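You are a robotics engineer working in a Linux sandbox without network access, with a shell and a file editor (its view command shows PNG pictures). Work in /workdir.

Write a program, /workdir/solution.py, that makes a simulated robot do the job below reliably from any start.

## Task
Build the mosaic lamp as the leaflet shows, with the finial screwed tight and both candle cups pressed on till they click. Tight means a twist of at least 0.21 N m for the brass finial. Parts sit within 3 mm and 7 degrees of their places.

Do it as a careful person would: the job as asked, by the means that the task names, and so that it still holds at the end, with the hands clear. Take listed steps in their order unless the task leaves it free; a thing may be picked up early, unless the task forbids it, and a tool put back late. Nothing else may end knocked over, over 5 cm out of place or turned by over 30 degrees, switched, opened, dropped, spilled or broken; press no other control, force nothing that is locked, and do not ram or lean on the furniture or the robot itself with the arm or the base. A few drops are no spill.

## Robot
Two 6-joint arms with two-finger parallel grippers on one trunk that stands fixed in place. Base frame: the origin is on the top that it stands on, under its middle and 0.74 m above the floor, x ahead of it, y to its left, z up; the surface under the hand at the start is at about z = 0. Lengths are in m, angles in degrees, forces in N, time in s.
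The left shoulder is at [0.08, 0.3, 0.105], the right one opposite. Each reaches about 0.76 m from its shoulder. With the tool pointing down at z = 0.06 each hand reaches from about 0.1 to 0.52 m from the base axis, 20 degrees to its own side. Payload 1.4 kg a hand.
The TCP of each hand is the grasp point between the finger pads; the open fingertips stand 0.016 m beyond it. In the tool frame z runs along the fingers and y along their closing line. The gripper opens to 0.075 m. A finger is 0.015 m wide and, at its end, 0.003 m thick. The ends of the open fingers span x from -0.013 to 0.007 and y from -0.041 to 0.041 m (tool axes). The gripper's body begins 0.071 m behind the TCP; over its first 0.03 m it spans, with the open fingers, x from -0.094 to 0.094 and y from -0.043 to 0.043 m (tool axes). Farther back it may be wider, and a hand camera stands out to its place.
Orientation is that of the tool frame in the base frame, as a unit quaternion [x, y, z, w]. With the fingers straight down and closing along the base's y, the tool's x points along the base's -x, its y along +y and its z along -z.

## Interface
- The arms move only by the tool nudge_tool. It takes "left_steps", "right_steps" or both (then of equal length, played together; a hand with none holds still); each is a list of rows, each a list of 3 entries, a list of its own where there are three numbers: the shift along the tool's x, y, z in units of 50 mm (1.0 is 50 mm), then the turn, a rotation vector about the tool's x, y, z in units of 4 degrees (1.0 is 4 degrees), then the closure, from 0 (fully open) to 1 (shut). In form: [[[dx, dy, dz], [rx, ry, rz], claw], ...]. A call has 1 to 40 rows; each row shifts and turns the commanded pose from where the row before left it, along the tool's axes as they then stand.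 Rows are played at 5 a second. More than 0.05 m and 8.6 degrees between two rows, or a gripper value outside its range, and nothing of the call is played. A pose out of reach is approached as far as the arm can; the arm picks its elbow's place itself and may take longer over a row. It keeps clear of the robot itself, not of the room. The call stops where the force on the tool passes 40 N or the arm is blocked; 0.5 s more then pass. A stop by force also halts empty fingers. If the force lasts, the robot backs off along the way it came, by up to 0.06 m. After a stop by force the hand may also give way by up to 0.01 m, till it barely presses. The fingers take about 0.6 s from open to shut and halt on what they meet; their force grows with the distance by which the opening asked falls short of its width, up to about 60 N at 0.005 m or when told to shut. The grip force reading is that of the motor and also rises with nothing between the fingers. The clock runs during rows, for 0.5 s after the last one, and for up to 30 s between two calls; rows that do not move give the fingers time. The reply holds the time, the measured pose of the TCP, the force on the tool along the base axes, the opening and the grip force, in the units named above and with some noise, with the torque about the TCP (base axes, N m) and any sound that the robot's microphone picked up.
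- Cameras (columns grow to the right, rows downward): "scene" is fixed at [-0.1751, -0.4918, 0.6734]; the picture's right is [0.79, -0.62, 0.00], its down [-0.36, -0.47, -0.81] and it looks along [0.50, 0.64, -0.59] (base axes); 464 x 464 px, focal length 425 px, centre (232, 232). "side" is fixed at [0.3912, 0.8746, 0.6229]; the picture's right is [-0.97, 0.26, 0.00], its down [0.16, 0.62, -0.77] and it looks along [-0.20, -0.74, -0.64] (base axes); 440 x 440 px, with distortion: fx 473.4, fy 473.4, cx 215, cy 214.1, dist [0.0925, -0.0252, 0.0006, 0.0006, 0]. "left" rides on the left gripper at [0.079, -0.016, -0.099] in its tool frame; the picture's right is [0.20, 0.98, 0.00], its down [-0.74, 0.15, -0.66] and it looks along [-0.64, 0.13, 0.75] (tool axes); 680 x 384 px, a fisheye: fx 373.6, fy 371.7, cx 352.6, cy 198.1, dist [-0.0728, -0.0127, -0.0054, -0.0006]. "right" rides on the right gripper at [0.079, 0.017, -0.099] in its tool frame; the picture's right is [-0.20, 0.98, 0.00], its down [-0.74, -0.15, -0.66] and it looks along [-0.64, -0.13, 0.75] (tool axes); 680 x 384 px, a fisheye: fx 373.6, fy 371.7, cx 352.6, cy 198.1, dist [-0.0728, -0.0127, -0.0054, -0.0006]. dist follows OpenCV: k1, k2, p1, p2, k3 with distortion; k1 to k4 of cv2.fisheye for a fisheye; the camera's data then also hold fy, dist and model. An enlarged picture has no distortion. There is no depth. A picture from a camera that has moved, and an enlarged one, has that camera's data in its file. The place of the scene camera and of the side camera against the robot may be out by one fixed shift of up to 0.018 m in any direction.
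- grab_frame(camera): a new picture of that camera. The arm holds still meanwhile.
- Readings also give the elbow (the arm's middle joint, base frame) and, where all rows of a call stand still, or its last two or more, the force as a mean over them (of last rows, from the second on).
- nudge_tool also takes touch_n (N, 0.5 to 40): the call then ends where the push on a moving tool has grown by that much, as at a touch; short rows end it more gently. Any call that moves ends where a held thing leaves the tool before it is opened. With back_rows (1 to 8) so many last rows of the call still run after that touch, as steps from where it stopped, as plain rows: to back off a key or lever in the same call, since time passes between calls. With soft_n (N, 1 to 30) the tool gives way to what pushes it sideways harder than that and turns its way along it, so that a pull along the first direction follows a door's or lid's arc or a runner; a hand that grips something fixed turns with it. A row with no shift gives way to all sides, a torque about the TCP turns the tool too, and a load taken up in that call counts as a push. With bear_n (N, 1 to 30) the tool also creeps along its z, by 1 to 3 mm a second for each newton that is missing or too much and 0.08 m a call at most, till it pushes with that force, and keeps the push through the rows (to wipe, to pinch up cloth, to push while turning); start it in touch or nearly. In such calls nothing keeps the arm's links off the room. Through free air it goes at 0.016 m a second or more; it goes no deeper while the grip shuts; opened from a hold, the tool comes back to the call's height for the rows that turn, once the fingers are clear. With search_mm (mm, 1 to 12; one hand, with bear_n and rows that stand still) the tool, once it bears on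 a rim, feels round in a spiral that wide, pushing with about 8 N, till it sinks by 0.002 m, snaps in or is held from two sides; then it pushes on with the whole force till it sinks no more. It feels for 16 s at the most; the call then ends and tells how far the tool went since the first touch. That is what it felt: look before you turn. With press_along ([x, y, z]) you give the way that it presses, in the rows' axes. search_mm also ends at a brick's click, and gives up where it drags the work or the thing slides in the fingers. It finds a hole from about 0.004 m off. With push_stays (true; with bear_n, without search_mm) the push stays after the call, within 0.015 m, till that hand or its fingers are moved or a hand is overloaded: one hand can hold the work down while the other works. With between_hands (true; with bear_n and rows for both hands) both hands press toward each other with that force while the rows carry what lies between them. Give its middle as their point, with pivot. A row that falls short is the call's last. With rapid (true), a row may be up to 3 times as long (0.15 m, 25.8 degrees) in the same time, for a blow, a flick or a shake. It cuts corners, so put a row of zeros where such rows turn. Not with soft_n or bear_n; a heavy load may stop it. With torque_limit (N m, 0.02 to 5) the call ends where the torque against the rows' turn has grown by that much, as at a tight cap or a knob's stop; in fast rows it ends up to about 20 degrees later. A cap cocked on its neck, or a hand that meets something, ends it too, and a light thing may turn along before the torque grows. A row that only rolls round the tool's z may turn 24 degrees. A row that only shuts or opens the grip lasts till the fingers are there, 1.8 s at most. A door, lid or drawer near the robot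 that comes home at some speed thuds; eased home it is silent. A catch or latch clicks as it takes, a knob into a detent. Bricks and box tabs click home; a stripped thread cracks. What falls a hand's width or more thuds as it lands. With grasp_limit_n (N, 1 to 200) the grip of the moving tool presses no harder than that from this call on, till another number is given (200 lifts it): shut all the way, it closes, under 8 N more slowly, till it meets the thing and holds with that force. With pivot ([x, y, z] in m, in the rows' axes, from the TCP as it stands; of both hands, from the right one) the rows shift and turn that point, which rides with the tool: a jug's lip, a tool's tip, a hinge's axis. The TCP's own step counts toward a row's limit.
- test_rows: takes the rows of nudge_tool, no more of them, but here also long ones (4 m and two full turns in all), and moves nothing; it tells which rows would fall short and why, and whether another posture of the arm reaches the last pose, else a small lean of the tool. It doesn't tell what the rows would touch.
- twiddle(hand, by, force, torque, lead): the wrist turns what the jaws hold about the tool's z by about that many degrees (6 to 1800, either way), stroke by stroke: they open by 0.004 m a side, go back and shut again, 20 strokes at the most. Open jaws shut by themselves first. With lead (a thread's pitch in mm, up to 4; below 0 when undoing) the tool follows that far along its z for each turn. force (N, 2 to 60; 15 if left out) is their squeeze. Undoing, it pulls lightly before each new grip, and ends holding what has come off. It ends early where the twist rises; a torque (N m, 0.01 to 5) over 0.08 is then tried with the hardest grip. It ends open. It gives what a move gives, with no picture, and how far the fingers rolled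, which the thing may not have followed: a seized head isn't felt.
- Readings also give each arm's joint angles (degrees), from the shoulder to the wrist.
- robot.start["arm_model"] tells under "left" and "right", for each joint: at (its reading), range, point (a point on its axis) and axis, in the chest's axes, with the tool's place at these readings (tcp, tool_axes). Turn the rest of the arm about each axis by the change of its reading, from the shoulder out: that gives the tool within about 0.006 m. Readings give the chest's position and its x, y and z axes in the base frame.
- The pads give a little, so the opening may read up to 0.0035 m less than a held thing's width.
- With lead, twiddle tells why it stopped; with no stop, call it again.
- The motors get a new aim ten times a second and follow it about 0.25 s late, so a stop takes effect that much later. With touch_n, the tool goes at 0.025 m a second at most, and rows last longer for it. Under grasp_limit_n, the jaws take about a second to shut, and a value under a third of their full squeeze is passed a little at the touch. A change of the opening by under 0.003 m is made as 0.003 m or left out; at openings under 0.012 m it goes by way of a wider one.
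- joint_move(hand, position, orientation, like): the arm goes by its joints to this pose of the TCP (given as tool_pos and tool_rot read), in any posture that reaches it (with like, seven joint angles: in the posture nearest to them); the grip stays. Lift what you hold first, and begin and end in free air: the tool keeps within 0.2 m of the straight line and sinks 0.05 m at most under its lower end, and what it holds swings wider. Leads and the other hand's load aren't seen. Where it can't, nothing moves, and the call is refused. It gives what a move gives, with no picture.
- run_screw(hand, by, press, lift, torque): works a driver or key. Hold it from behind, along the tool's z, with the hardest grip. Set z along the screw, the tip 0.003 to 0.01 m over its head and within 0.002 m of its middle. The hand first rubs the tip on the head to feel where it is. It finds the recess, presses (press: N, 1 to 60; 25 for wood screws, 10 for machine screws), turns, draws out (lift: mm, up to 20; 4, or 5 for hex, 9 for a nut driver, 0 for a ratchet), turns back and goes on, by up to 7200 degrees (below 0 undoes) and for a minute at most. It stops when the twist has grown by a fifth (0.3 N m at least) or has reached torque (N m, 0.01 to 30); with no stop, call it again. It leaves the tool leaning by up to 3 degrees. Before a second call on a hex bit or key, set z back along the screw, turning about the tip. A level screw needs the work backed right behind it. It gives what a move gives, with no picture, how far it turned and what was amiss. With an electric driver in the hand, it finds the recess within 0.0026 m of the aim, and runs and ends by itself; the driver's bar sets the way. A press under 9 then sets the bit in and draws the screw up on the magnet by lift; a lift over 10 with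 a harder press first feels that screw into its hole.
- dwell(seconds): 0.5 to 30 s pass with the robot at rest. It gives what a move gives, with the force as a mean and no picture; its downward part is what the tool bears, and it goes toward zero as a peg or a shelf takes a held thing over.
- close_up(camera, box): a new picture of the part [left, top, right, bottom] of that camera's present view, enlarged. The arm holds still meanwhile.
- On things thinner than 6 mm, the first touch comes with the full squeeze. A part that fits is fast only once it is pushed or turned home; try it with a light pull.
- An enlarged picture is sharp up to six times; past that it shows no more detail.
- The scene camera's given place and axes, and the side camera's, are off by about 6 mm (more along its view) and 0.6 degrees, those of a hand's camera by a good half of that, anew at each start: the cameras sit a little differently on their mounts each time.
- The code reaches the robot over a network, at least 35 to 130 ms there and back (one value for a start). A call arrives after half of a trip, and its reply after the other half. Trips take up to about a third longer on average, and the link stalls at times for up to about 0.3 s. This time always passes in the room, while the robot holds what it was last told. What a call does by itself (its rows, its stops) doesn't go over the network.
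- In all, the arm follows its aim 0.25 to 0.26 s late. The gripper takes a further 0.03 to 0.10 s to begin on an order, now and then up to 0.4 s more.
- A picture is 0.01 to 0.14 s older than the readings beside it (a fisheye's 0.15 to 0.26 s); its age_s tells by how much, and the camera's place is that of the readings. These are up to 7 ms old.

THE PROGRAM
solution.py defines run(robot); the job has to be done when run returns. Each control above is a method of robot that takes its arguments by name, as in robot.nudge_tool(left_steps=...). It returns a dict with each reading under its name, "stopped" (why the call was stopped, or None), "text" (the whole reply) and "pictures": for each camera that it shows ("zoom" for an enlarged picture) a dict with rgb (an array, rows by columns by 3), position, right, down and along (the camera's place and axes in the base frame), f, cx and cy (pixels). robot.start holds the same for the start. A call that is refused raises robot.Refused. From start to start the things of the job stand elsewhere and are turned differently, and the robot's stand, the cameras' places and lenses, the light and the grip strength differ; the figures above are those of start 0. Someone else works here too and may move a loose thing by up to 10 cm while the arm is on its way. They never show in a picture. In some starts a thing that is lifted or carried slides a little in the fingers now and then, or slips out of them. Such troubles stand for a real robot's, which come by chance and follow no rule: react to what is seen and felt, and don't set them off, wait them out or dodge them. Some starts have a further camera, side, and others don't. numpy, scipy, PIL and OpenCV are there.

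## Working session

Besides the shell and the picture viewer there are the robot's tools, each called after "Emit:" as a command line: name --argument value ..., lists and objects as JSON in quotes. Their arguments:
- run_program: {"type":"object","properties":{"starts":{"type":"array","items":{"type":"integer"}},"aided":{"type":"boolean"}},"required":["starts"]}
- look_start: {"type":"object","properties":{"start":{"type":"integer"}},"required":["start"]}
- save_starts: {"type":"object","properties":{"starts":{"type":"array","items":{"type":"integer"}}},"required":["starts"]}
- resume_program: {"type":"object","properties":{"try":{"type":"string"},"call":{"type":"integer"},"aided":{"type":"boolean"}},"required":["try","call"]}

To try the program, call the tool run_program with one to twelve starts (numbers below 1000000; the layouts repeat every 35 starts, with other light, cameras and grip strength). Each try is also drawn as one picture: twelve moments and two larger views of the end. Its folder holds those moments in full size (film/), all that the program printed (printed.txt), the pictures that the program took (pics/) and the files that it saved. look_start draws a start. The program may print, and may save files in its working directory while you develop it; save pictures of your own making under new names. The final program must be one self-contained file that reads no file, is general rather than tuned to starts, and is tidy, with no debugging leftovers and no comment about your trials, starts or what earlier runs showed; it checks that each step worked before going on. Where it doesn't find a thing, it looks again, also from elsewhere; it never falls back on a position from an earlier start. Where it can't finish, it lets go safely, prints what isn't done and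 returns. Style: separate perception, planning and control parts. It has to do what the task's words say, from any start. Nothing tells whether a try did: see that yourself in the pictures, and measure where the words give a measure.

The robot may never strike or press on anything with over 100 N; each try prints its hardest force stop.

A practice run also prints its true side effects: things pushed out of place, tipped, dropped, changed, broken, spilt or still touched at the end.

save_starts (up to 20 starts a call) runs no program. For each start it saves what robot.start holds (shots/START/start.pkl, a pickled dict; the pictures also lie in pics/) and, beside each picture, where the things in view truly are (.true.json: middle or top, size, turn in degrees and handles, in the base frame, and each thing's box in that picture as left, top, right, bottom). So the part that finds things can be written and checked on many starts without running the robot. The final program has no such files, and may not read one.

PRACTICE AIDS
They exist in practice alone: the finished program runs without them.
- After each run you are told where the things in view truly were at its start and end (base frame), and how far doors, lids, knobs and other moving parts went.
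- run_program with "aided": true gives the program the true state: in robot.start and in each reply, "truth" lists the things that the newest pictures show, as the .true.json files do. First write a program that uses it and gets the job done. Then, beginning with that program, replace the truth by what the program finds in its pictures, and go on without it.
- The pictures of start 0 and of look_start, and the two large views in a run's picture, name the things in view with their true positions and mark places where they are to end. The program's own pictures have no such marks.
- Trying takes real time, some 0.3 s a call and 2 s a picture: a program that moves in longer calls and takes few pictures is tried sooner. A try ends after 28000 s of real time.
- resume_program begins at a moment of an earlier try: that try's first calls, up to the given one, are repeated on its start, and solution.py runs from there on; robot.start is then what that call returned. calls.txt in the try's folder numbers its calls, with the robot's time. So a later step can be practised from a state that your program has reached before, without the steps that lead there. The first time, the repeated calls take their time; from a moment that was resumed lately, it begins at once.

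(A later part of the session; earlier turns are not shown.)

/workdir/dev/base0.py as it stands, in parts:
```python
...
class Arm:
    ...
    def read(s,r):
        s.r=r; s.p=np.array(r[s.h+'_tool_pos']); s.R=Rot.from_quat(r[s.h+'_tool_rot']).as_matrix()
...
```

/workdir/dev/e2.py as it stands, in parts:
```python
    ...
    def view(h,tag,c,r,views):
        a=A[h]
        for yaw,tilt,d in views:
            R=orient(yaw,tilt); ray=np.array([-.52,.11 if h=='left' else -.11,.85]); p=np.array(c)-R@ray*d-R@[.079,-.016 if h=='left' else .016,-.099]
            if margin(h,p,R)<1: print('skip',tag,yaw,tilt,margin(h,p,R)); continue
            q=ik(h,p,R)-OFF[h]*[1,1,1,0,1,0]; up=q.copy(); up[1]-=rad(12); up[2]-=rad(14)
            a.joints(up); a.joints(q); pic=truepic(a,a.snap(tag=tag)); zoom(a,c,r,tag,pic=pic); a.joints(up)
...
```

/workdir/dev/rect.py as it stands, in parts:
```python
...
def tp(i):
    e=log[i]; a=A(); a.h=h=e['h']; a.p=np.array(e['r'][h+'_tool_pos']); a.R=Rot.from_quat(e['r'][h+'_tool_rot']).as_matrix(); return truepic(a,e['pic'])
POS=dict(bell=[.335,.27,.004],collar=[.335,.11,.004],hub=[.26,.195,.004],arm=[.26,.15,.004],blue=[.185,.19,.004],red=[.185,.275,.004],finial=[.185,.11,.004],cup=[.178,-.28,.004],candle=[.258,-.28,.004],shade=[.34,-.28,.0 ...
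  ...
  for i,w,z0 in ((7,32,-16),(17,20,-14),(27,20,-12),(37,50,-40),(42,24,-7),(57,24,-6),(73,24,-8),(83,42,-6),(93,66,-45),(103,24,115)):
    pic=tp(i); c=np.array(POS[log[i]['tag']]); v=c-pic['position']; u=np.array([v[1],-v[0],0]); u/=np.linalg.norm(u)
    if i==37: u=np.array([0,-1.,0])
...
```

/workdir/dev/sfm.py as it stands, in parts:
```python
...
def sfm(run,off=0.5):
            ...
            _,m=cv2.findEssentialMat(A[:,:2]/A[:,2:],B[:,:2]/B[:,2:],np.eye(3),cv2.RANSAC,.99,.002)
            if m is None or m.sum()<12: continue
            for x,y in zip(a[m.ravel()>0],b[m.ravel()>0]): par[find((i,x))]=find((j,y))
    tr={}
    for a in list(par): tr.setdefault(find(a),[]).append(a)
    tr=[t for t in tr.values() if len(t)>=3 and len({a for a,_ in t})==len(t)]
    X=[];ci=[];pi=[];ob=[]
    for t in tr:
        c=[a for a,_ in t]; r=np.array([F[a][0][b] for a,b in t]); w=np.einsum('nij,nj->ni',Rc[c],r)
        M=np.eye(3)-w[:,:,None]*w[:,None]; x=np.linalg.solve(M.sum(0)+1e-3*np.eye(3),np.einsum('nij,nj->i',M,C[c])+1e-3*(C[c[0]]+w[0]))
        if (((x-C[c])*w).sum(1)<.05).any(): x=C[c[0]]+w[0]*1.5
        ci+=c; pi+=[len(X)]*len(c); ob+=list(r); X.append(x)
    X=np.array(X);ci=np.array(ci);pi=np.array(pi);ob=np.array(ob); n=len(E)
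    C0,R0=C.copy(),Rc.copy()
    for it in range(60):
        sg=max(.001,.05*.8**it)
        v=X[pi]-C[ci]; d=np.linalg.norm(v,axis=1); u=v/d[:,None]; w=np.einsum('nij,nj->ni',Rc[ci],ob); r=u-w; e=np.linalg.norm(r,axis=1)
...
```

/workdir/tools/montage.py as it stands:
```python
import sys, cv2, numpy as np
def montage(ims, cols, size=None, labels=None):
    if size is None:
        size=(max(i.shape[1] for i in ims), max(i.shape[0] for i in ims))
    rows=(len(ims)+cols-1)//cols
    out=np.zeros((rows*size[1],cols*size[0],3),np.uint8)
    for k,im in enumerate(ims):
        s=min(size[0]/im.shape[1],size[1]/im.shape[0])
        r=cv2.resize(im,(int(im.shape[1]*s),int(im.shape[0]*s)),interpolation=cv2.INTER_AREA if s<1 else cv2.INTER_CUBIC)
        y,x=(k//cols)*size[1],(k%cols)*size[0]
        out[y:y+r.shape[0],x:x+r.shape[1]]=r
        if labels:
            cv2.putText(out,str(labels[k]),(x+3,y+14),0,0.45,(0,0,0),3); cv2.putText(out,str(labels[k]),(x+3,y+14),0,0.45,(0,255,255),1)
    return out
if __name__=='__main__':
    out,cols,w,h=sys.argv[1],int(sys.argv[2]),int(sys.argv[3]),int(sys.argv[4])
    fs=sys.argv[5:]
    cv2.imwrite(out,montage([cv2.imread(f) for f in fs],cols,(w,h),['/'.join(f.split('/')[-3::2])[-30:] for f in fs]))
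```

View /workdir/view/m1.png

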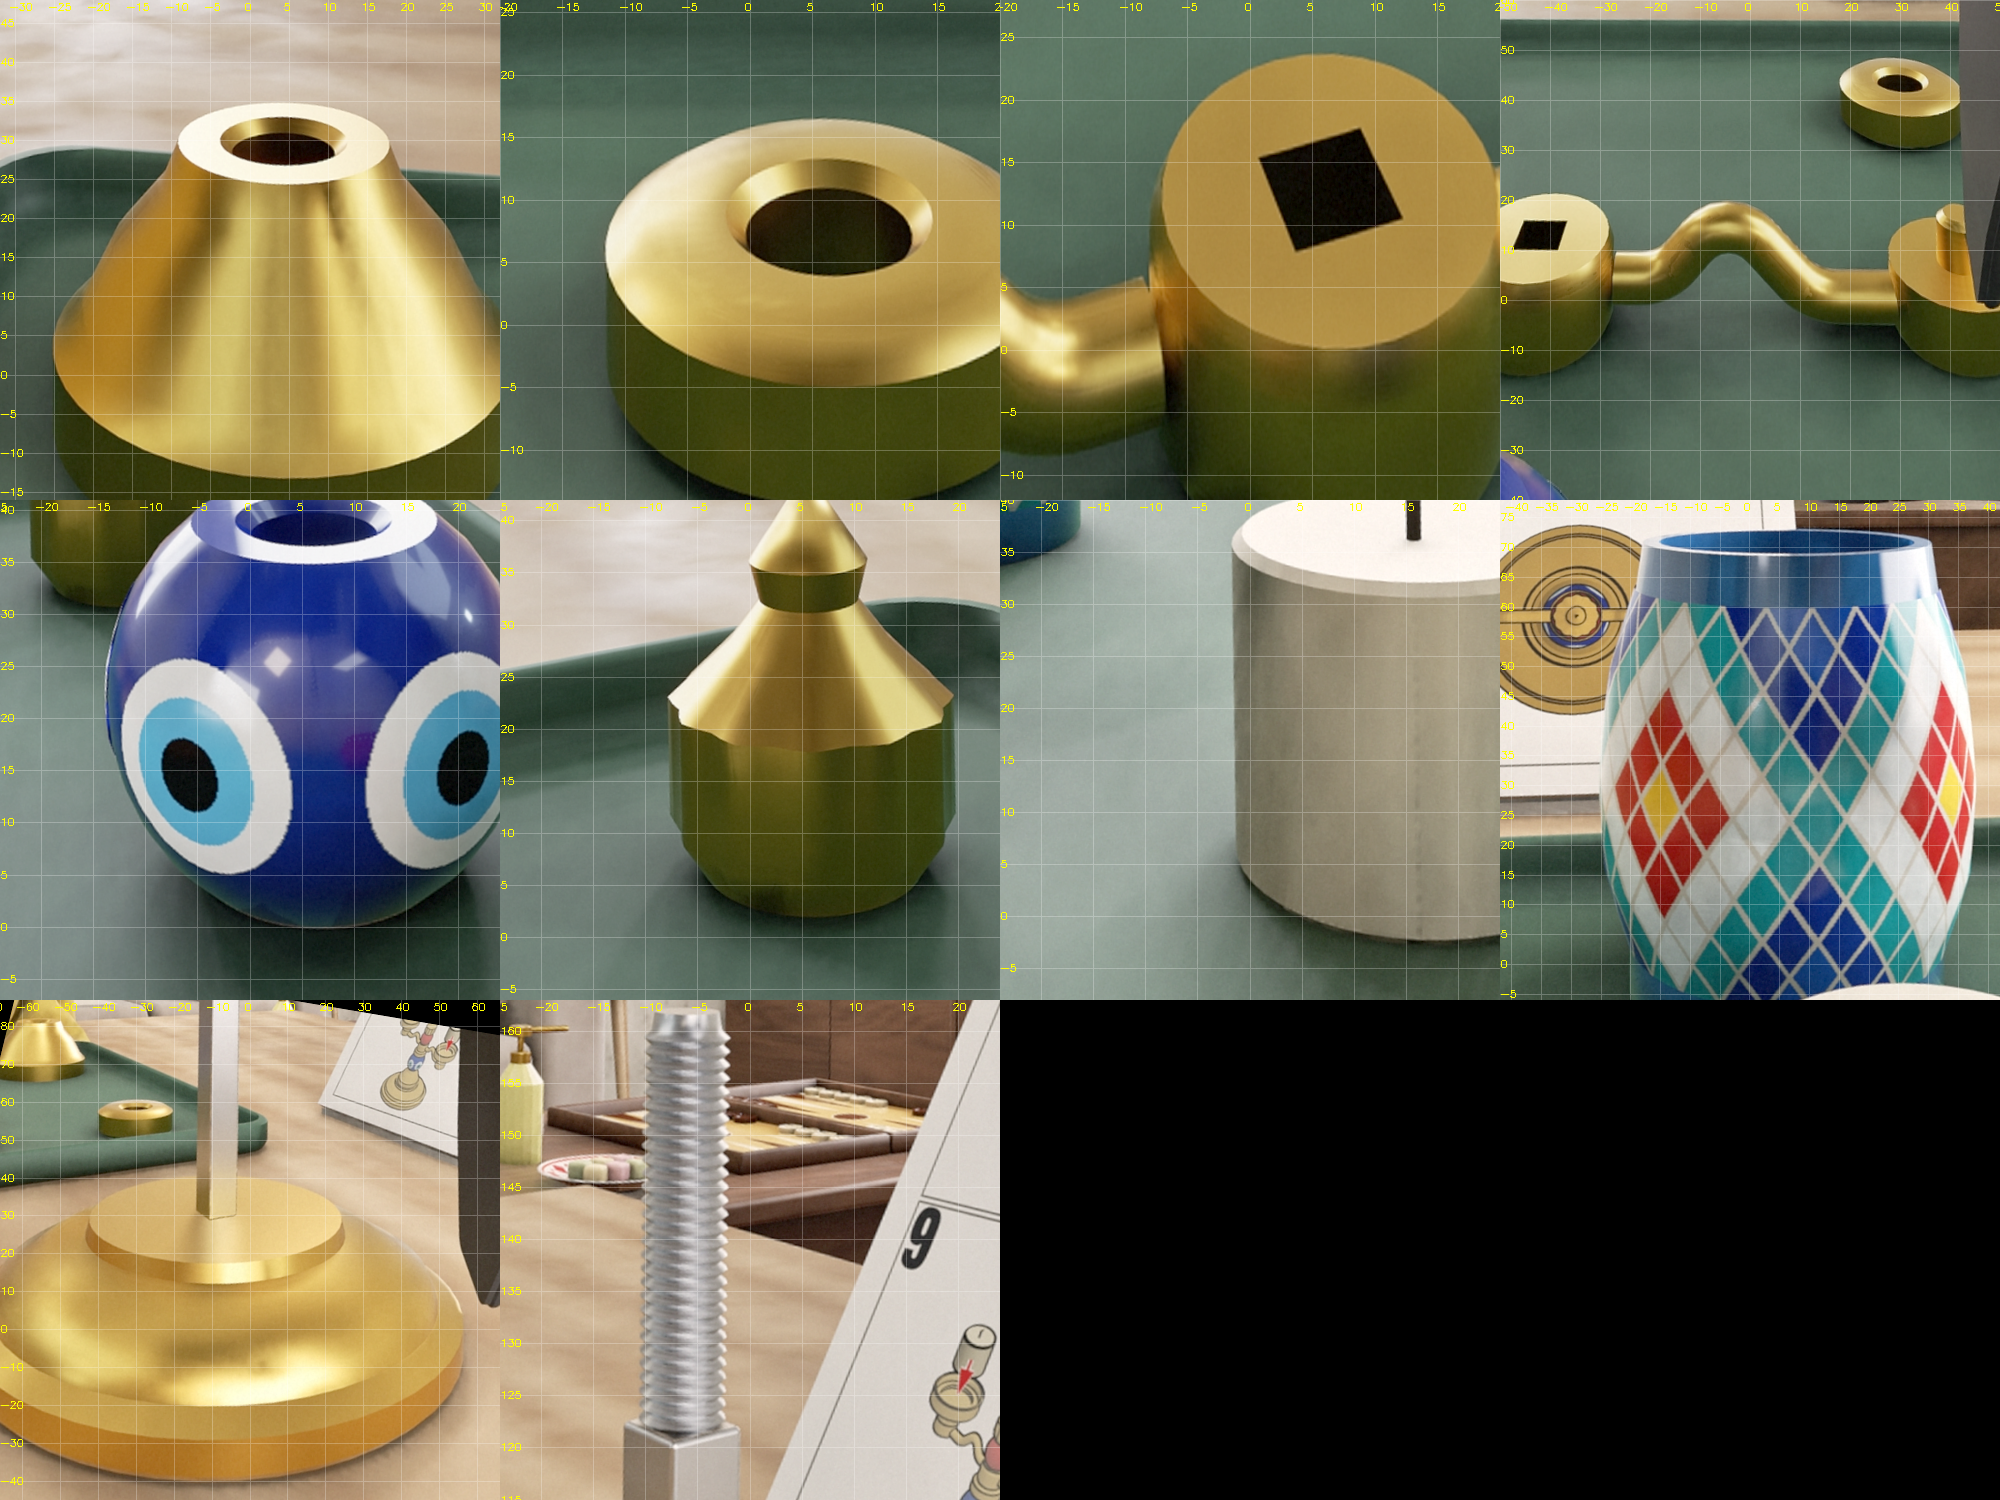

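```bash
cd /workdir; mkdir -p src; cat > src/00_head.py <<'E'
"""Builds the mosaic lamp of the leaflet with a two-armed robot.

The hand cameras find every part by fitting its outline.  The same fits calibrate the
arms, so that the true place of the fingers, of what they hold and of the lamp is known
to a fraction of a millimetre.  Each step is checked before the next one begins.

Parts of this file: geometry, perception, planning, control, the job.
Lengths are in metres and angles in radians, unless a name or a comment says otherwise.
"""
from dataclasses import dataclass, field
from itertools import product

import cv2
import numpy as np
from scipy.spatial.transform import Rotation

MM = 0.001
DEG = np.pi / 180
UP = np.array([0.0, 0.0, 1.0])
HANDS = ("left", "right")


E
cat > src/10_geometry.py <<'E'
# ======================================================================================
# Geometry: poses and the arms' kinematics
# ======================================================================================

def pose(position=(0, 0, 0), turn=None):
    """A 4 x 4 pose from a position and a rotation vector or matrix."""
    result = np.eye(4)
    result[:3, 3] = position
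    if turn is not None:
        turn = np.asarray(turn, float)
        result[:3, :3] = turn if turn.ndim == 2 else cv2.Rodrigues(turn)[0]
    return result


def inverse(frame):
    return pose(-frame[:3, :3].T @ frame[:3, 3], frame[:3, :3].T)


def apply(frame, points):
    return np.asarray(points) @ frame[:3, :3].T + frame[:3, 3]


def moved(frame, shift, turn=(0, 0, 0)):
    """The pose shifted, and turned about its own origin, along its parent's axes."""
    return pose(frame[:3, 3] + shift, pose(turn=turn)[:3, :3] @ frame[:3, :3])


def difference(a, b):
    """The shift and turn, as one 6-vector, that bring pose b to pose a (see moved)."""
    turn = Rotation.from_matrix(a[:3, :3] @ b[:3, :3].T).as_rotvec()
    return np.r_[a[:3, 3] - b[:3, 3], turn]


def unit(vectors):
    return vectors / np.maximum(np.linalg.norm(vectors, axis=-1, keepdims=True), 1e-12)


def length(vector):
    return float(np.linalg.norm(vector))


def turn_between(a, b):
    """The shortest rotation vector that turns direction a into direction b."""
    axis = np.cross(a, b)
    return unit(axis) * np.arctan2(length(axis), np.dot(a, b))


def tilt_of(frame):
    return float(np.arccos(np.clip(frame[2, 2], -1, 1)))


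def yaw_of(frame):
    return float(np.arctan2(frame[1, 0], frame[0, 0]))


def wrap(angle, period=2 * np.pi):
    return (angle + period / 2) % period - period / 2


def lever(arm):
    """Maps a shift and turn about one point to the same motion about a point `arm` away."""
    result = np.eye(6)
    result[:3, 3:] = np.cross(arm, np.eye(3))
    return result


# Joint angles count from: upper arm upright, forearm ahead, fingers down.  Each link is
# the way to a joint from the one before, and that joint's axis.
ARM_BASE = {"left": np.array([0.06, 0.3, 0.105]), "right": np.array([0.06, -0.3, 0.105])}
LINKS = (((0, 0, 0), 2), ((0.02, 0, 0), 1), ((0, 0, 0.264), 1), ((0.245, 0, 0.06), 1),
         ((0, 0, -0.074), 0), ((0, 0, 0), 2))
FLANGE = pose((-0.044, 0, -0.1663), np.diag([-1.0, 1.0, -1.0]))
JOINT_LOW = np.array([-148, -88, -88, -178, -88, -118]) * DEG
JOINT_HIGH = np.array([148, 118, 85, -2, 88, 118]) * DEG


def arm_chain(hand, joints):
    """The tool's pose, and a point on each joint's axis with that axis."""
    frame, points, axes = pose(ARM_BASE[hand]), [], []
    for angle, (way, axis) in zip(joints, LINKS):
        frame = frame @ pose(way, np.eye(3)[axis] * angle)
        points.append(frame[:3, 3])
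        axes.append(frame[:3, axis])
    return frame @ FLANGE, np.array(points), np.array(axes)


def tool_pose(hand, joints):
    return arm_chain(hand, joints)[0]


def jacobian(hand, joints):
    """The tool's shift and turn for each joint's turn (6 x 6)."""
    tool, points, axes = arm_chain(hand, joints)
    return np.vstack([np.cross(axes, tool[:3, 3] - points).T, axes.T])


def joints_for(hand, tool):
    """The elbow-up joint angles for a tool pose, or None if it is too far away."""
    wrist = tool @ inverse(FLANGE)
    x, y, z = wrist[:3, 3] - ARM_BASE[hand]
    swing = np.arctan2(y, x)
    rest = pose(turn=-swing * UP)[:3, :3] @ wrist[:3, :3]
    pitch = np.arctan2(rest[0, 2], rest[2, 2])
    upper, fore, drop = (length(LINKS[i][0]) for i in (2, 3, 4))
    out = np.hypot(x, y) - LINKS[1][0][0] + drop * np.sin(pitch)
    up = z + drop * np.cos(pitch)
    reach = np.hypot(out, up)
    if not 0.05 < reach < upper + fore - 0.002:
        return None
    shoulder = np.arctan2(out, up) - np.arccos(
        (upper ** 2 + reach ** 2 - fore ** 2) / (2 * upper * reach))
    forearm = np.arctan2(LINKS[3][0][2], LINKS[3][0][0]) - np.arctan2(
        up - upper * np.cos(shoulder), out - upper * np.sin(shoulder))
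    return np.array([swing, shoulder, forearm - shoulder, pitch - forearm,
                     -np.arcsin(np.clip(rest[1, 2], -1, 1)), np.arctan2(rest[1, 0], rest[1, 1])])


def joint_room(joints):
    """How far the joint nearest to its end is from it; below 0 if out of reach."""
    if joints is None:
        return -np.pi
    return float(min((joints - JOINT_LOW).min(), (JOINT_HIGH - joints).min()))


E
cat > src/20_shapes.py <<'E'
# ======================================================================================
# Geometry: the shapes of the lamp's parts and of the gripper
# ======================================================================================

class Lathe:
    """A solid of revolution about z.

    The profile lists (radius, height) in mm, from the bottom outward, upward and inward.
    A third number marks a corner that shows as an edge, and says how round it is, in mm.
    """
    CELL, BORDER = 0.1 * MM, 6 * MM

    def __init__(self, profile, x=0.0, blur=0.1):
        self.origin = np.array([x * MM, 0, 0])
        self.corners = np.array([corner[:2] for corner in profile]) * MM
        self.blur = blur * MM
        self.radius, self.top = self.corners.max(0)
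        self.bottom = self.corners[:, 1].min()
        self.centre = self.origin + UP * (self.top + self.bottom) / 2
        self.extent = np.hypot(self.radius, (self.top - self.bottom) / 2)
        sides = np.roll(self.corners, -1, 0) - self.corners
        normals = unit(sides[:, ::-1] * [1, -1])
        rings, walls = [], []
        for i, (r, z) in enumerate(self.corners):
            sharp = len(profile[i]) > 2
            for angle in np.linspace(0, 2 * np.pi, int(2 * np.pi * r / MM), endpoint=False):
                rings.append([r, z, angle, *normals[i - 1], *normals[i], sharp,
                              profile[i][2] * MM if sharp else self.blur, i])
            count = round(length(sides[i]) / MM) if normals[i, 0] > 0.05 else 0
            for share in (np.arange(count) + 0.5) / max(count, 1):
                walls.append([*(self.corners[i] + share * sides[i]), *normals[i], i + share])
        self.rings, self.walls = np.array(rings).T, np.array(walls).T
        size = (self.corners.max(0) - [0, self.bottom] + 2 * self.BORDER) / self.CELL
        solid = np.zeros(size[::-1].astype(int), np.uint8)
        outline = (self.corners - [0, self.bottom] + self.BORDER) / self.CELL
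        outline[self.corners[:, 0] == 0, 0] = 0
        cv2.fillPoly(solid, [outline.round().astype(np.int32)], 1)
        self.depths = self.CELL * (cv2.distanceTransform(1 - solid, cv2.DIST_L2, 5)
                                   - cv2.distanceTransform(solid, cv2.DIST_L2, 5))

    def distance(self, points):
        """Distance from the surface, below 0 inside; it levels off at BORDER."""
        x, y, z = np.moveaxis(points - self.origin, -1, 0)
        rows, columns = self.depths.shape
        row = np.clip((z - self.bottom + self.BORDER) / self.CELL + 0.5, 0, rows - 1)
        column = np.clip((np.hypot(x, y) + self.BORDER) / self.CELL + 0.5, 0, columns - 1)
        return self.depths[row.astype(int), column.astype(int)]

    def edges(self, eye):
        """Rows of point, direction and blur along the edges and the outline seen from eye."""
        x, y, height = eye - self.origin
        away, bearing = max(np.hypot(x, y), 1e-6), np.arctan2(y, x)
        r, z, angle, r1, z1, r2, z2, sharp, blur, tag = self.rings
        out, up = away * np.cos(angle - bearing) - r, height - z
        before, after = r1 * out + z1 * up > 0, r2 * out + z2 * up > 0
        cos, sin = np.cos(angle), np.sin(angle)
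        found = [np.c_[r * cos, r * sin, z, -sin, cos, 0 * r, blur, tag]
                 [np.where(sharp > 0, before | after, before != after)]]
        r, z, nr, nz, tag = self.walls
        grazing = (nr * r - nz * (height - z)) / (nr * away)
        for side in (-1, 1):
            angle = bearing + side * np.arccos(np.clip(grazing, -1, 1))
            cos, sin = np.cos(angle), np.sin(angle)
            found.append(np.c_[r * cos, r * sin, z, -nz * cos, -nz * sin, nr,
                               0 * r + self.blur, tag][abs(grazing) < 1])
        found = np.vstack(found)
        found[:, :3] += self.origin
        return found


def hides(solid, points, eye, margin):
    """Which points the solid, grown by margin, hides from the eye (all in its frame)."""
    rays = unit(eye - points)
    middle = ((solid.centre - points) * rays).sum(1)
    miss = np.linalg.norm(points + rays * middle[:, None] - solid.centre, axis=1)
    half = np.sqrt(np.maximum((solid.extent + abs(margin)) ** 2 - miss ** 2, 0))
    near = np.maximum(middle - half, 3 * abs(margin))
    far = np.minimum(middle + half, np.linalg.norm(eye - points, axis=1))
    crossing = far > near
    steps = near[crossing, None] + np.outer((far - near)[crossing], np.linspace(0, 1, 64) ** 1.5)
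    probes = points[crossing, None] + rays[crossing, None] * steps[..., None]
    crossing[crossing] = (solid.distance(probes) < margin).any(1)
    return crossing


class Shape:
    """Solids of revolution, and straight edges given by their ends in mm."""

    def __init__(self, *solids, lines=(), turn_period=0.0):
        self.solids, self.turn_period = solids, turn_period
        self.height = max(solid.top for solid in solids)
        self.radius = max(abs(solid.origin[0]) + solid.radius for solid in solids)
        self.middle = UP * self.height / 2
        self.lines = np.zeros((0, 8))
        for start, end in np.array(lines, float) * MM:
            for share in np.linspace(0.1, 0.9, round(length(end - start) / MM)):
                row = np.r_[start + share * (end - start), unit(end - start), 0.05 * MM, -1]
                self.lines = np.vstack([self.lines, row])
        circle = np.linspace(0, 2 * np.pi, 16, endpoint=False)
        self.hull = np.vstack([solid.origin + np.c_[r * np.cos(circle), r * np.sin(circle),
                                                    np.full(16, z)]
                               for solid in solids for r, z in solid.corners])

    def edges(self, eye):
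        found = np.vstack([self.lines] + [solid.edges(eye) + np.r_[np.zeros(7), 100 * k] for k, solid in enumerate(self.solids)])
        return found[~self.hides(found[:, :3], eye, -0.25 * MM)]

    def hides(self, points, eye, margin):
        return np.any([hides(solid, points, eye, margin) for solid in self.solids], axis=0)


def bead(radius, height, mouth, bore):
    limit = np.arcsin(height / 2 / radius)
    ball = [(radius * np.cos(a), height / 2 + radius * np.sin(a))
            for a in np.linspace(-limit, limit, 15)]
    sink = mouth - bore
    return Shape(Lathe([(bore, sink, 0.05), (mouth, 0, 0.05), (*ball[0], 0.1), *ball[1:-1],
                        (*ball[-1], 0.1), (mouth, height, 0.05), (bore, height - sink, 0.05)]))


def square(side, z):
    corners = [(x * side / 2, y * side / 2, z) for x, y in ((1, 1), (-1, 1), (-1, -1), (1, -1))]
    return list(zip(corners, corners[1:] + corners[:1]))


E
cat > src/21_parts.py <<'E'
PEG_X = 80
PAD = [(0, 0), (13, 0), (13, 12, 0.05), (3.7, 12, 0.2), (3.7, 19.5, 0.1), (2.7, 21, 0.05), (0, 21)]
SHAPES = {
    "foot": Shape(
        Lathe([(0, 0), (62, 0), (62, 7, 0.1), (58, 12, 0.1), (55, 12, .3), (50, 19), (42, 24), (34, 26, 0.1),
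               (33, 30, 0.1), (0, 30)], blur=0.3),
        Lathe([(0, 30), (4.8, 30), (4.8, 120), (0, 120)], blur=1.0),
        Lathe([(0, 120), (3.9, 120), (3.9, 157), (3.0, 159, 0.05), (0, 159)], blur=0.2),
        turn_period=90 * DEG),
    "bell": Shape(Lathe([(6.7, 0), (28, 0), (28, 8, 0.05), (24, 17), (15, 27), (13.5, 32, 0.05),
                         (8, 32, 0.05), (6.7, 30.5, 0.05)], blur=0.2)),
    "blue bead": bead(20.5, 34, 7.7, 6.4),
    "collar": Shape(Lathe([(6.7, 0), (17, 0), (17, 9, 0.05), (12, 12), (8, 12, 0.05),
                           (6.7, 10.5, 0.05)], blur=0.2)),
    "bracket": Shape(
        Lathe([(0, 0), (13, 0), (14.2, 3), (14.2, 13), (13, 16, 0.05), (0, 16)], blur=0.3),
        Lathe(PAD, -PEG_X, blur=0.2), Lathe(PAD, PEG_X, blur=0.2), lines=square(8.7, 16),
        turn_period=180 * DEG),
    "red bead": bead(15.5, 24, 6.0, 4.8),
    "finial": Shape(Lathe([(0, 0), (11, 0), (13.4, 5), (13.4, 18, 0.4), (4.6, 28, 0.1),
                           (5.6, 31, 0.05), (0, 39)], blur=0.3)),
    "cup": Shape(Lathe([(0, 0), (11, 0), (11, 12), (28, 14), (28, 27, 0.05), (25.5, 27, 0.05),
                        (25.5, 19, 0.1), (19, 19, 0.1), (19, 16, 0.1), (0, 16)], blur=0.2)),
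    "candle": Shape(Lathe([(0, 0), (18, 0), (18, 31, 0.05), (17, 32, 0.05), (0, 32)])),
    "shade": Shape(Lathe([(21.5, 0), (24.5, 0), (24.5, 9), (29, 20), (31, 34), (30, 48), (26, 62),
                          (24.5, 70, 0.05), (21.5, 70, 0.05)], blur=0.2)),
}


E
cat > src/30_vision.py <<'E'
# ======================================================================================
# Perception: fitting shapes to pictures
# ======================================================================================

class Picture:
    """One picture of a hand camera, plain (fisheye) or enlarged, with its lens."""

    def __init__(self, data):
        self.rgb = np.asarray(data["rgb"], np.uint8)
        self.focal = np.array([data["f"], data.get("fy", data["f"])], float)
        self.centre = np.array([data["cx"], data["cy"]], float) - 0.5
        self.size = np.array(self.rgb.shape[1::-1])
        self.angles = np.linspace(0, 1.3, 400)
        if data.get("model") == "fisheye":
            self.radii = self.angles * np.polyval([*data["dist"][::-1], 1], self.angles ** 2)
        else:
            self.radii = np.tan(self.angles)
        self.read_pose = pose(data["position"], Rotation.from_matrix(
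            np.c_[data["right"], data["down"], data["along"]]).as_matrix())
        self.gradients = {}

    def project(self, points):
        """Pixels of points given in the camera's frame."""
        across = np.maximum(np.hypot(points[..., 0], points[..., 1]), 1e-12)
        radius = np.interp(np.arctan2(across, points[..., 2]), self.angles, self.radii)
        return self.centre + self.focal * points[..., :2] * (radius / across)[..., None]

    def rays(self, pixels):
        flat = (pixels - self.centre) / self.focal
        angle = np.interp(np.linalg.norm(flat, axis=-1), self.radii, self.angles)[..., None]
        return np.concatenate([unit(flat) * np.sin(angle), np.cos(angle)], -1)

    def shows(self, points, border=4):
        pixels = self.project(points)
        inside = (pixels > border) & (pixels < self.size - 1 - border)
        return inside.all(-1) & (unit(points)[..., 2] > 0.6)

    def edge_strength(self, pixels, normals, blur):
        """How much more the colour changes across than along each given edge, per pixel."""
        if blur not in self.gradients:
            smooth = cv2.GaussianBlur(np.sqrt(self.rgb + np.float32(20)), (0, 0), blur)
            dx, dy = (cv2.Scharr(smooth, -1, *order, scale=blur / 32) for order in ((1, 0), (0, 1)))
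            self.gradients[blur] = np.dstack([(dx * dx - dy * dy).sum(2), (2 * dx * dy).sum(2)])
        tensor = cv2.remap(self.gradients[blur], pixels.astype(np.float32), None, cv2.INTER_CUBIC)
        x, y = normals[:, :1], normals[:, 1:]
        return np.sqrt(np.maximum(tensor[..., 0] * (x * x - y * y) + tensor[..., 1] * 2 * x * y, 0))


@dataclass
class Fit:
    """A shape's pose in a camera's frame, as one picture shows it."""
    pose: np.ndarray
    root: np.ndarray      # root @ difference(other pose, pose) + rest is the misfit in sigmas
    rest: np.ndarray
    score: float          # the share of the edges in view that were found
    seen: float           # the share of the edges that nothing else hides


class Outline:
    """The edges that a shape shows at a pose in a picture; screens are (thing, pose)."""

    def __init__(self, picture, shape, at, screens, most=360):
        edges = shape.edges(inverse(at)[:3, 3])
        points = apply(at, edges[:, :3])
        free = picture.shows(points)
        for screen, where in screens:
            back = inverse(where)
            free[free] = ~screen.hides(apply(back, points[free]), back[:3, 3], 0.8 * MM)
        self.picture, self.seen = picture, free.mean()
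        edges = edges[free]
        self.edges = edges[np.linspace(0, len(edges) - 1, min(len(edges), most)).astype(int)]

    def at(self, frame):
        """Pixels, normals, their change with the pose, and pixels per metre of the edges."""
        points = apply(frame, self.edges[:, :3])
        pixels = self.picture.project(points)
        slopes = (self.picture.project(points[:, None] + 1e-5 * np.eye(3)) - pixels[:, None]) / 1e-5
        along = np.einsum("ni,nij->nj", self.edges[:, 3:6] @ frame[:3, :3].T, slopes)
        normals = unit(along[:, ::-1] * [1, -1])
        by_shift = np.einsum("nij,nj->ni", slopes, normals)
        change = np.c_[by_shift, np.cross(points - frame[:3, 3], by_shift)]
        return pixels, normals, change, np.linalg.norm(by_shift, axis=1)


def slide_to_edges(outline, at, reach):
    """The pose slid across the line of sight, by up to reach, to where edges match best."""
    picture = outline.picture
    pixels, normals, _, scale = outline.at(at)
    pick = slice(None, None, max(1, len(pixels) // 120))
    span = reach * np.median(scale)
    blur = 1.0 if span < 24 else 2.0 if span < 60 else 3.0
    steps = np.arange(-np.ceil(span / blur), np.ceil(span / blur) + 1) * blur
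    shifts = np.array([s for s in product(steps, steps) if np.hypot(*s) <= span + blur])
    strength = picture.edge_strength(pixels[pick, None] + shifts, normals[pick], blur)
    match = (strength / (strength + 0.6)).mean(0)
    best = shifts[np.argmax(match * (1 - 0.15 * (shifts ** 2).sum(1) / (span + blur) ** 2))]
    middle = apply(at, outline.edges[:, :3].mean(0))
    return moved(at, picture.rays(picture.project(middle) + best) * length(middle) - middle)


def nearest_edges(picture, pixels, normals, window, blur):
    """For each model edge the way, in pixels along its normal, to an edge, and its strength."""
    steps = np.linspace(-1.5, 1.5, 25) * window[:, None]
    strength = picture.edge_strength(pixels[:, None] + steps[..., None] * normals[:, None],
                                     normals, blur)
    left, middle, right = strength[:, :-2], strength[:, 1:-1], strength[:, 2:]
    appeal = np.sqrt(middle) * np.exp(-0.5 * (steps[:, 1:-1] / window[:, None]) ** 2)
    appeal *= (middle >= left) & (middle > right)
    best = np.arange(len(pixels)), appeal.argmax(1)
    bend = np.maximum(2 * middle[best] - left[best] - right[best], 1e-6)
    way = steps[:, 1:-1][best] + np.clip((right[best] - left[best]) / bend, -1, 1) * window / 16
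    return way, middle[best] * (appeal[best] > 0)


def fit_shape(picture, shape, guess, spread, screens=(), reach=0.0):
    """Fits a shape to a picture, from a guessed pose in the camera's frame.

    spread is the guess's covariance (6 x 6) and reach how far to look across the line of
    sight first.  Gives None if too little of the shape is in view.
    """
    at, prior = guess, np.linalg.inv(spread)
    outline = Outline(picture, shape, at, screens)
    if reach and len(outline.edges) >= 20:
        at = slide_to_edges(outline, at, reach)
    for window, renew in ((1.0, reach > 0), (0.8, False), (0.5, True), (0.3, False), (0.2, True),
                          (0.15, False), (0.15, False)):
        if renew:
            outline = Outline(picture, shape, at, screens)
        if len(outline.edges) < 20:
            return None
        pixels, normals, change, scale = outline.at(at)
        blur = outline.edges[:, 6] * scale
        way, strength = nearest_edges(picture, pixels, normals,
                                      1 + window * (1 + MM * scale) + blur, 0.7 if window < 0.6 else 1.0)
        sigma = np.hypot(0.3 + 0.3 * window * (1 + MM * scale), blur)
        clear = strength ** 2 / (strength ** 2 + 0.2 ** 2)
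        step, off = np.zeros(6), difference(at, guess)
        for _ in range(4):
            agree = 1 / (1 + ((way - change @ step) / (1.5 * sigma)) ** 2) ** 2
            rows = change * (0.1 * clear * agree / sigma ** 2)[:, None]
            knowledge = rows.T @ change
            step = np.linalg.solve(knowledge + prior, rows.T @ way - prior @ off)
        at = moved(at, step[:3], step[3:])
    root = np.linalg.cholesky(knowledge + np.diag([1, 1, 1, 0.01, 0.01, 0.01])).T
    rest = np.linalg.solve(root.T, knowledge @ step - rows.T @ way)
    fit = Fit(at, root, rest, float((clear * np.sqrt(agree)).mean()), outline.seen)
    fit.dbg = (outline, pixels, normals, way, strength, agree * clear, change, step)  #DEV
    return fit


E
cat > dev/lib.py <<'E'
import sys,glob,pickle; sys.path[:0]=['/workdir/tools']
from montage import montage
for _f in sorted(glob.glob('/workdir/src/*.py')): exec(compile(open(_f).read(),_f,'exec'))
np.set_printoptions(precision=2,suppress=True,linewidth=200)
def draw(pic,fits,S=1,crop=None,extra=()):
    im=cv2.resize(pic.rgb[...,::-1],None,fx=S,fy=S,interpolation=cv2.INTER_CUBIC); allp=[]
    for f in fits:
        if f is None: continue
        o,px,n,way,st,w=f.dbg[:6]; p=(o.at(f.pose)[0]+.5)*S-.5; allp.append(p)
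        for a,b in zip(p,w): cv2.circle(im,tuple((a*16).astype(int)),14,(0,255,0) if b>.35 else (255,0,255),-1,cv2.LINE_AA,4)
    for P in extra:
        for a in (pic.project(P)+.5)*S-.5: cv2.circle(im,tuple((a*16).astype(int)),14,(255,255,0),-1,cv2.LINE_AA,4)
    if crop and allp:
        p=np.vstack(allp); lo=np.maximum(p.min(0)-crop,0).astype(int); hi=(p.max(0)+crop).astype(int); im=im[lo[1]:hi[1],lo[0]:hi[0]]
    return im
E
cat > dev/prof.py <<'E'
exec(open('dev/lib.py').read())
import rect
N=dict(bell='bell',collar='collar',hub='bracket',arm='bracket',blue='blue bead',red='red bead',finial='finial',cup='cup',candle='candle',shade='shade',foot='foot',rod='foot')
def views():
  for i,e in enumerate(rect.log):
    if e['kind']=='pic' and e['box'] is not None and e['tag'] in N:
        pic=Picture(rect.tp(i)); c=np.array(rect.POS['hub' if e['tag']=='arm' else e['tag']])+([-.009,-.005,0] if e['h']=='left' else [-.014,-.008,0.001])
        yield i,N[e['tag']],pic,inverse(pic.read_pose)@pose(c,UP*np.pi/2)
if __name__=='__main__':
  ims=[];L=[]
  for i,n,pic,g in views():
    f=fit_shape(pic,SHAPES[n],g,np.diag([.005]*3+[.005]*3)**2,reach=.008)
    f=fit_shape(pic,SHAPES[n],f.pose,np.diag([.005]*3+[.005]*3)**2)
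    print(i,n,round(f.score,2),difference(pic.read_pose@f.pose,pic.read_pose@g)*[1e3,1e3,1e3,57,57,57])
    ims.append(draw(pic,[f],crop=20)[::-1,::-1]);L.append(i)
  cv2.imwrite('view/m1.png',montage(ims,5,(400,400),L))
E
python3 dev/prof.py
```

```text
7 bell 0.49 [ 5.01  0.32 -0.29 -0.01  0.27 -0.  ]
12 bell 0.55 [ 2.37 -1.74  1.18 -0.02 -0.2  -0.  ]
17 collar 0.57 [ 1.99 -0.9   1.87 -0.09  0.29 -0.  ]
22 collar 0.66 [-0.5   0.69  2.4   0.01  0.1  -0.  ]
27 bracket 0.81 [ 3.5   0.38  0.16  0.02  0.41 -0.03]
32 bracket 0.8 [ 1.3  -0.04  0.87 -0.03  0.08 -0.07]
37 bracket 0.71 [ 2.77  0.67  1.21  0.27  0.41 -0.51]
42 blue bead 0.52 [ 1.51  2.87  3.97 -0.2   0.15  0.  ]
47 blue bead 0.52 [ 1.64  2.66  8.45  0.13 -0.08 -0.  ]
52 red bead 0.61 [ 2.9   1.22  1.57  0.06  0.09 -0.  ]
57 finial 0.61 [ 1.08  2.56  2.79 -0.04  0.04  0.  ]
62 finial 0.7 [-0.07  2.37  8.07  0.04 -0.03 -0.  ]
68 cup 0.54 [-2.03  6.49  5.86  0.03  0.11 -0.  ]
73 candle 0.6 [-1.56 -2.06  1.78 -0.5   0.27  0.  ]
78 candle 0.84 [-3.3   4.96  1.25  0.08  0.88  0.  ]
83 shade 0.47 [-0.75  2.44  1.5   0.1   0.82  0.  ]
88 shade 0.3 [-2.09  1.94 -1.29  0.05  0.04 -0.  ]
93 foot 0.29 [ 0.32 -0.78  1.44  0.1   0.03  0.  ]
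98 foot 0.5 [1.82 5.54 3.43 0.03 0.51 0.  ]
103 foot 0.53 [ 2.06  3.34  4.88  0.04  0.1  -0.  ]
```

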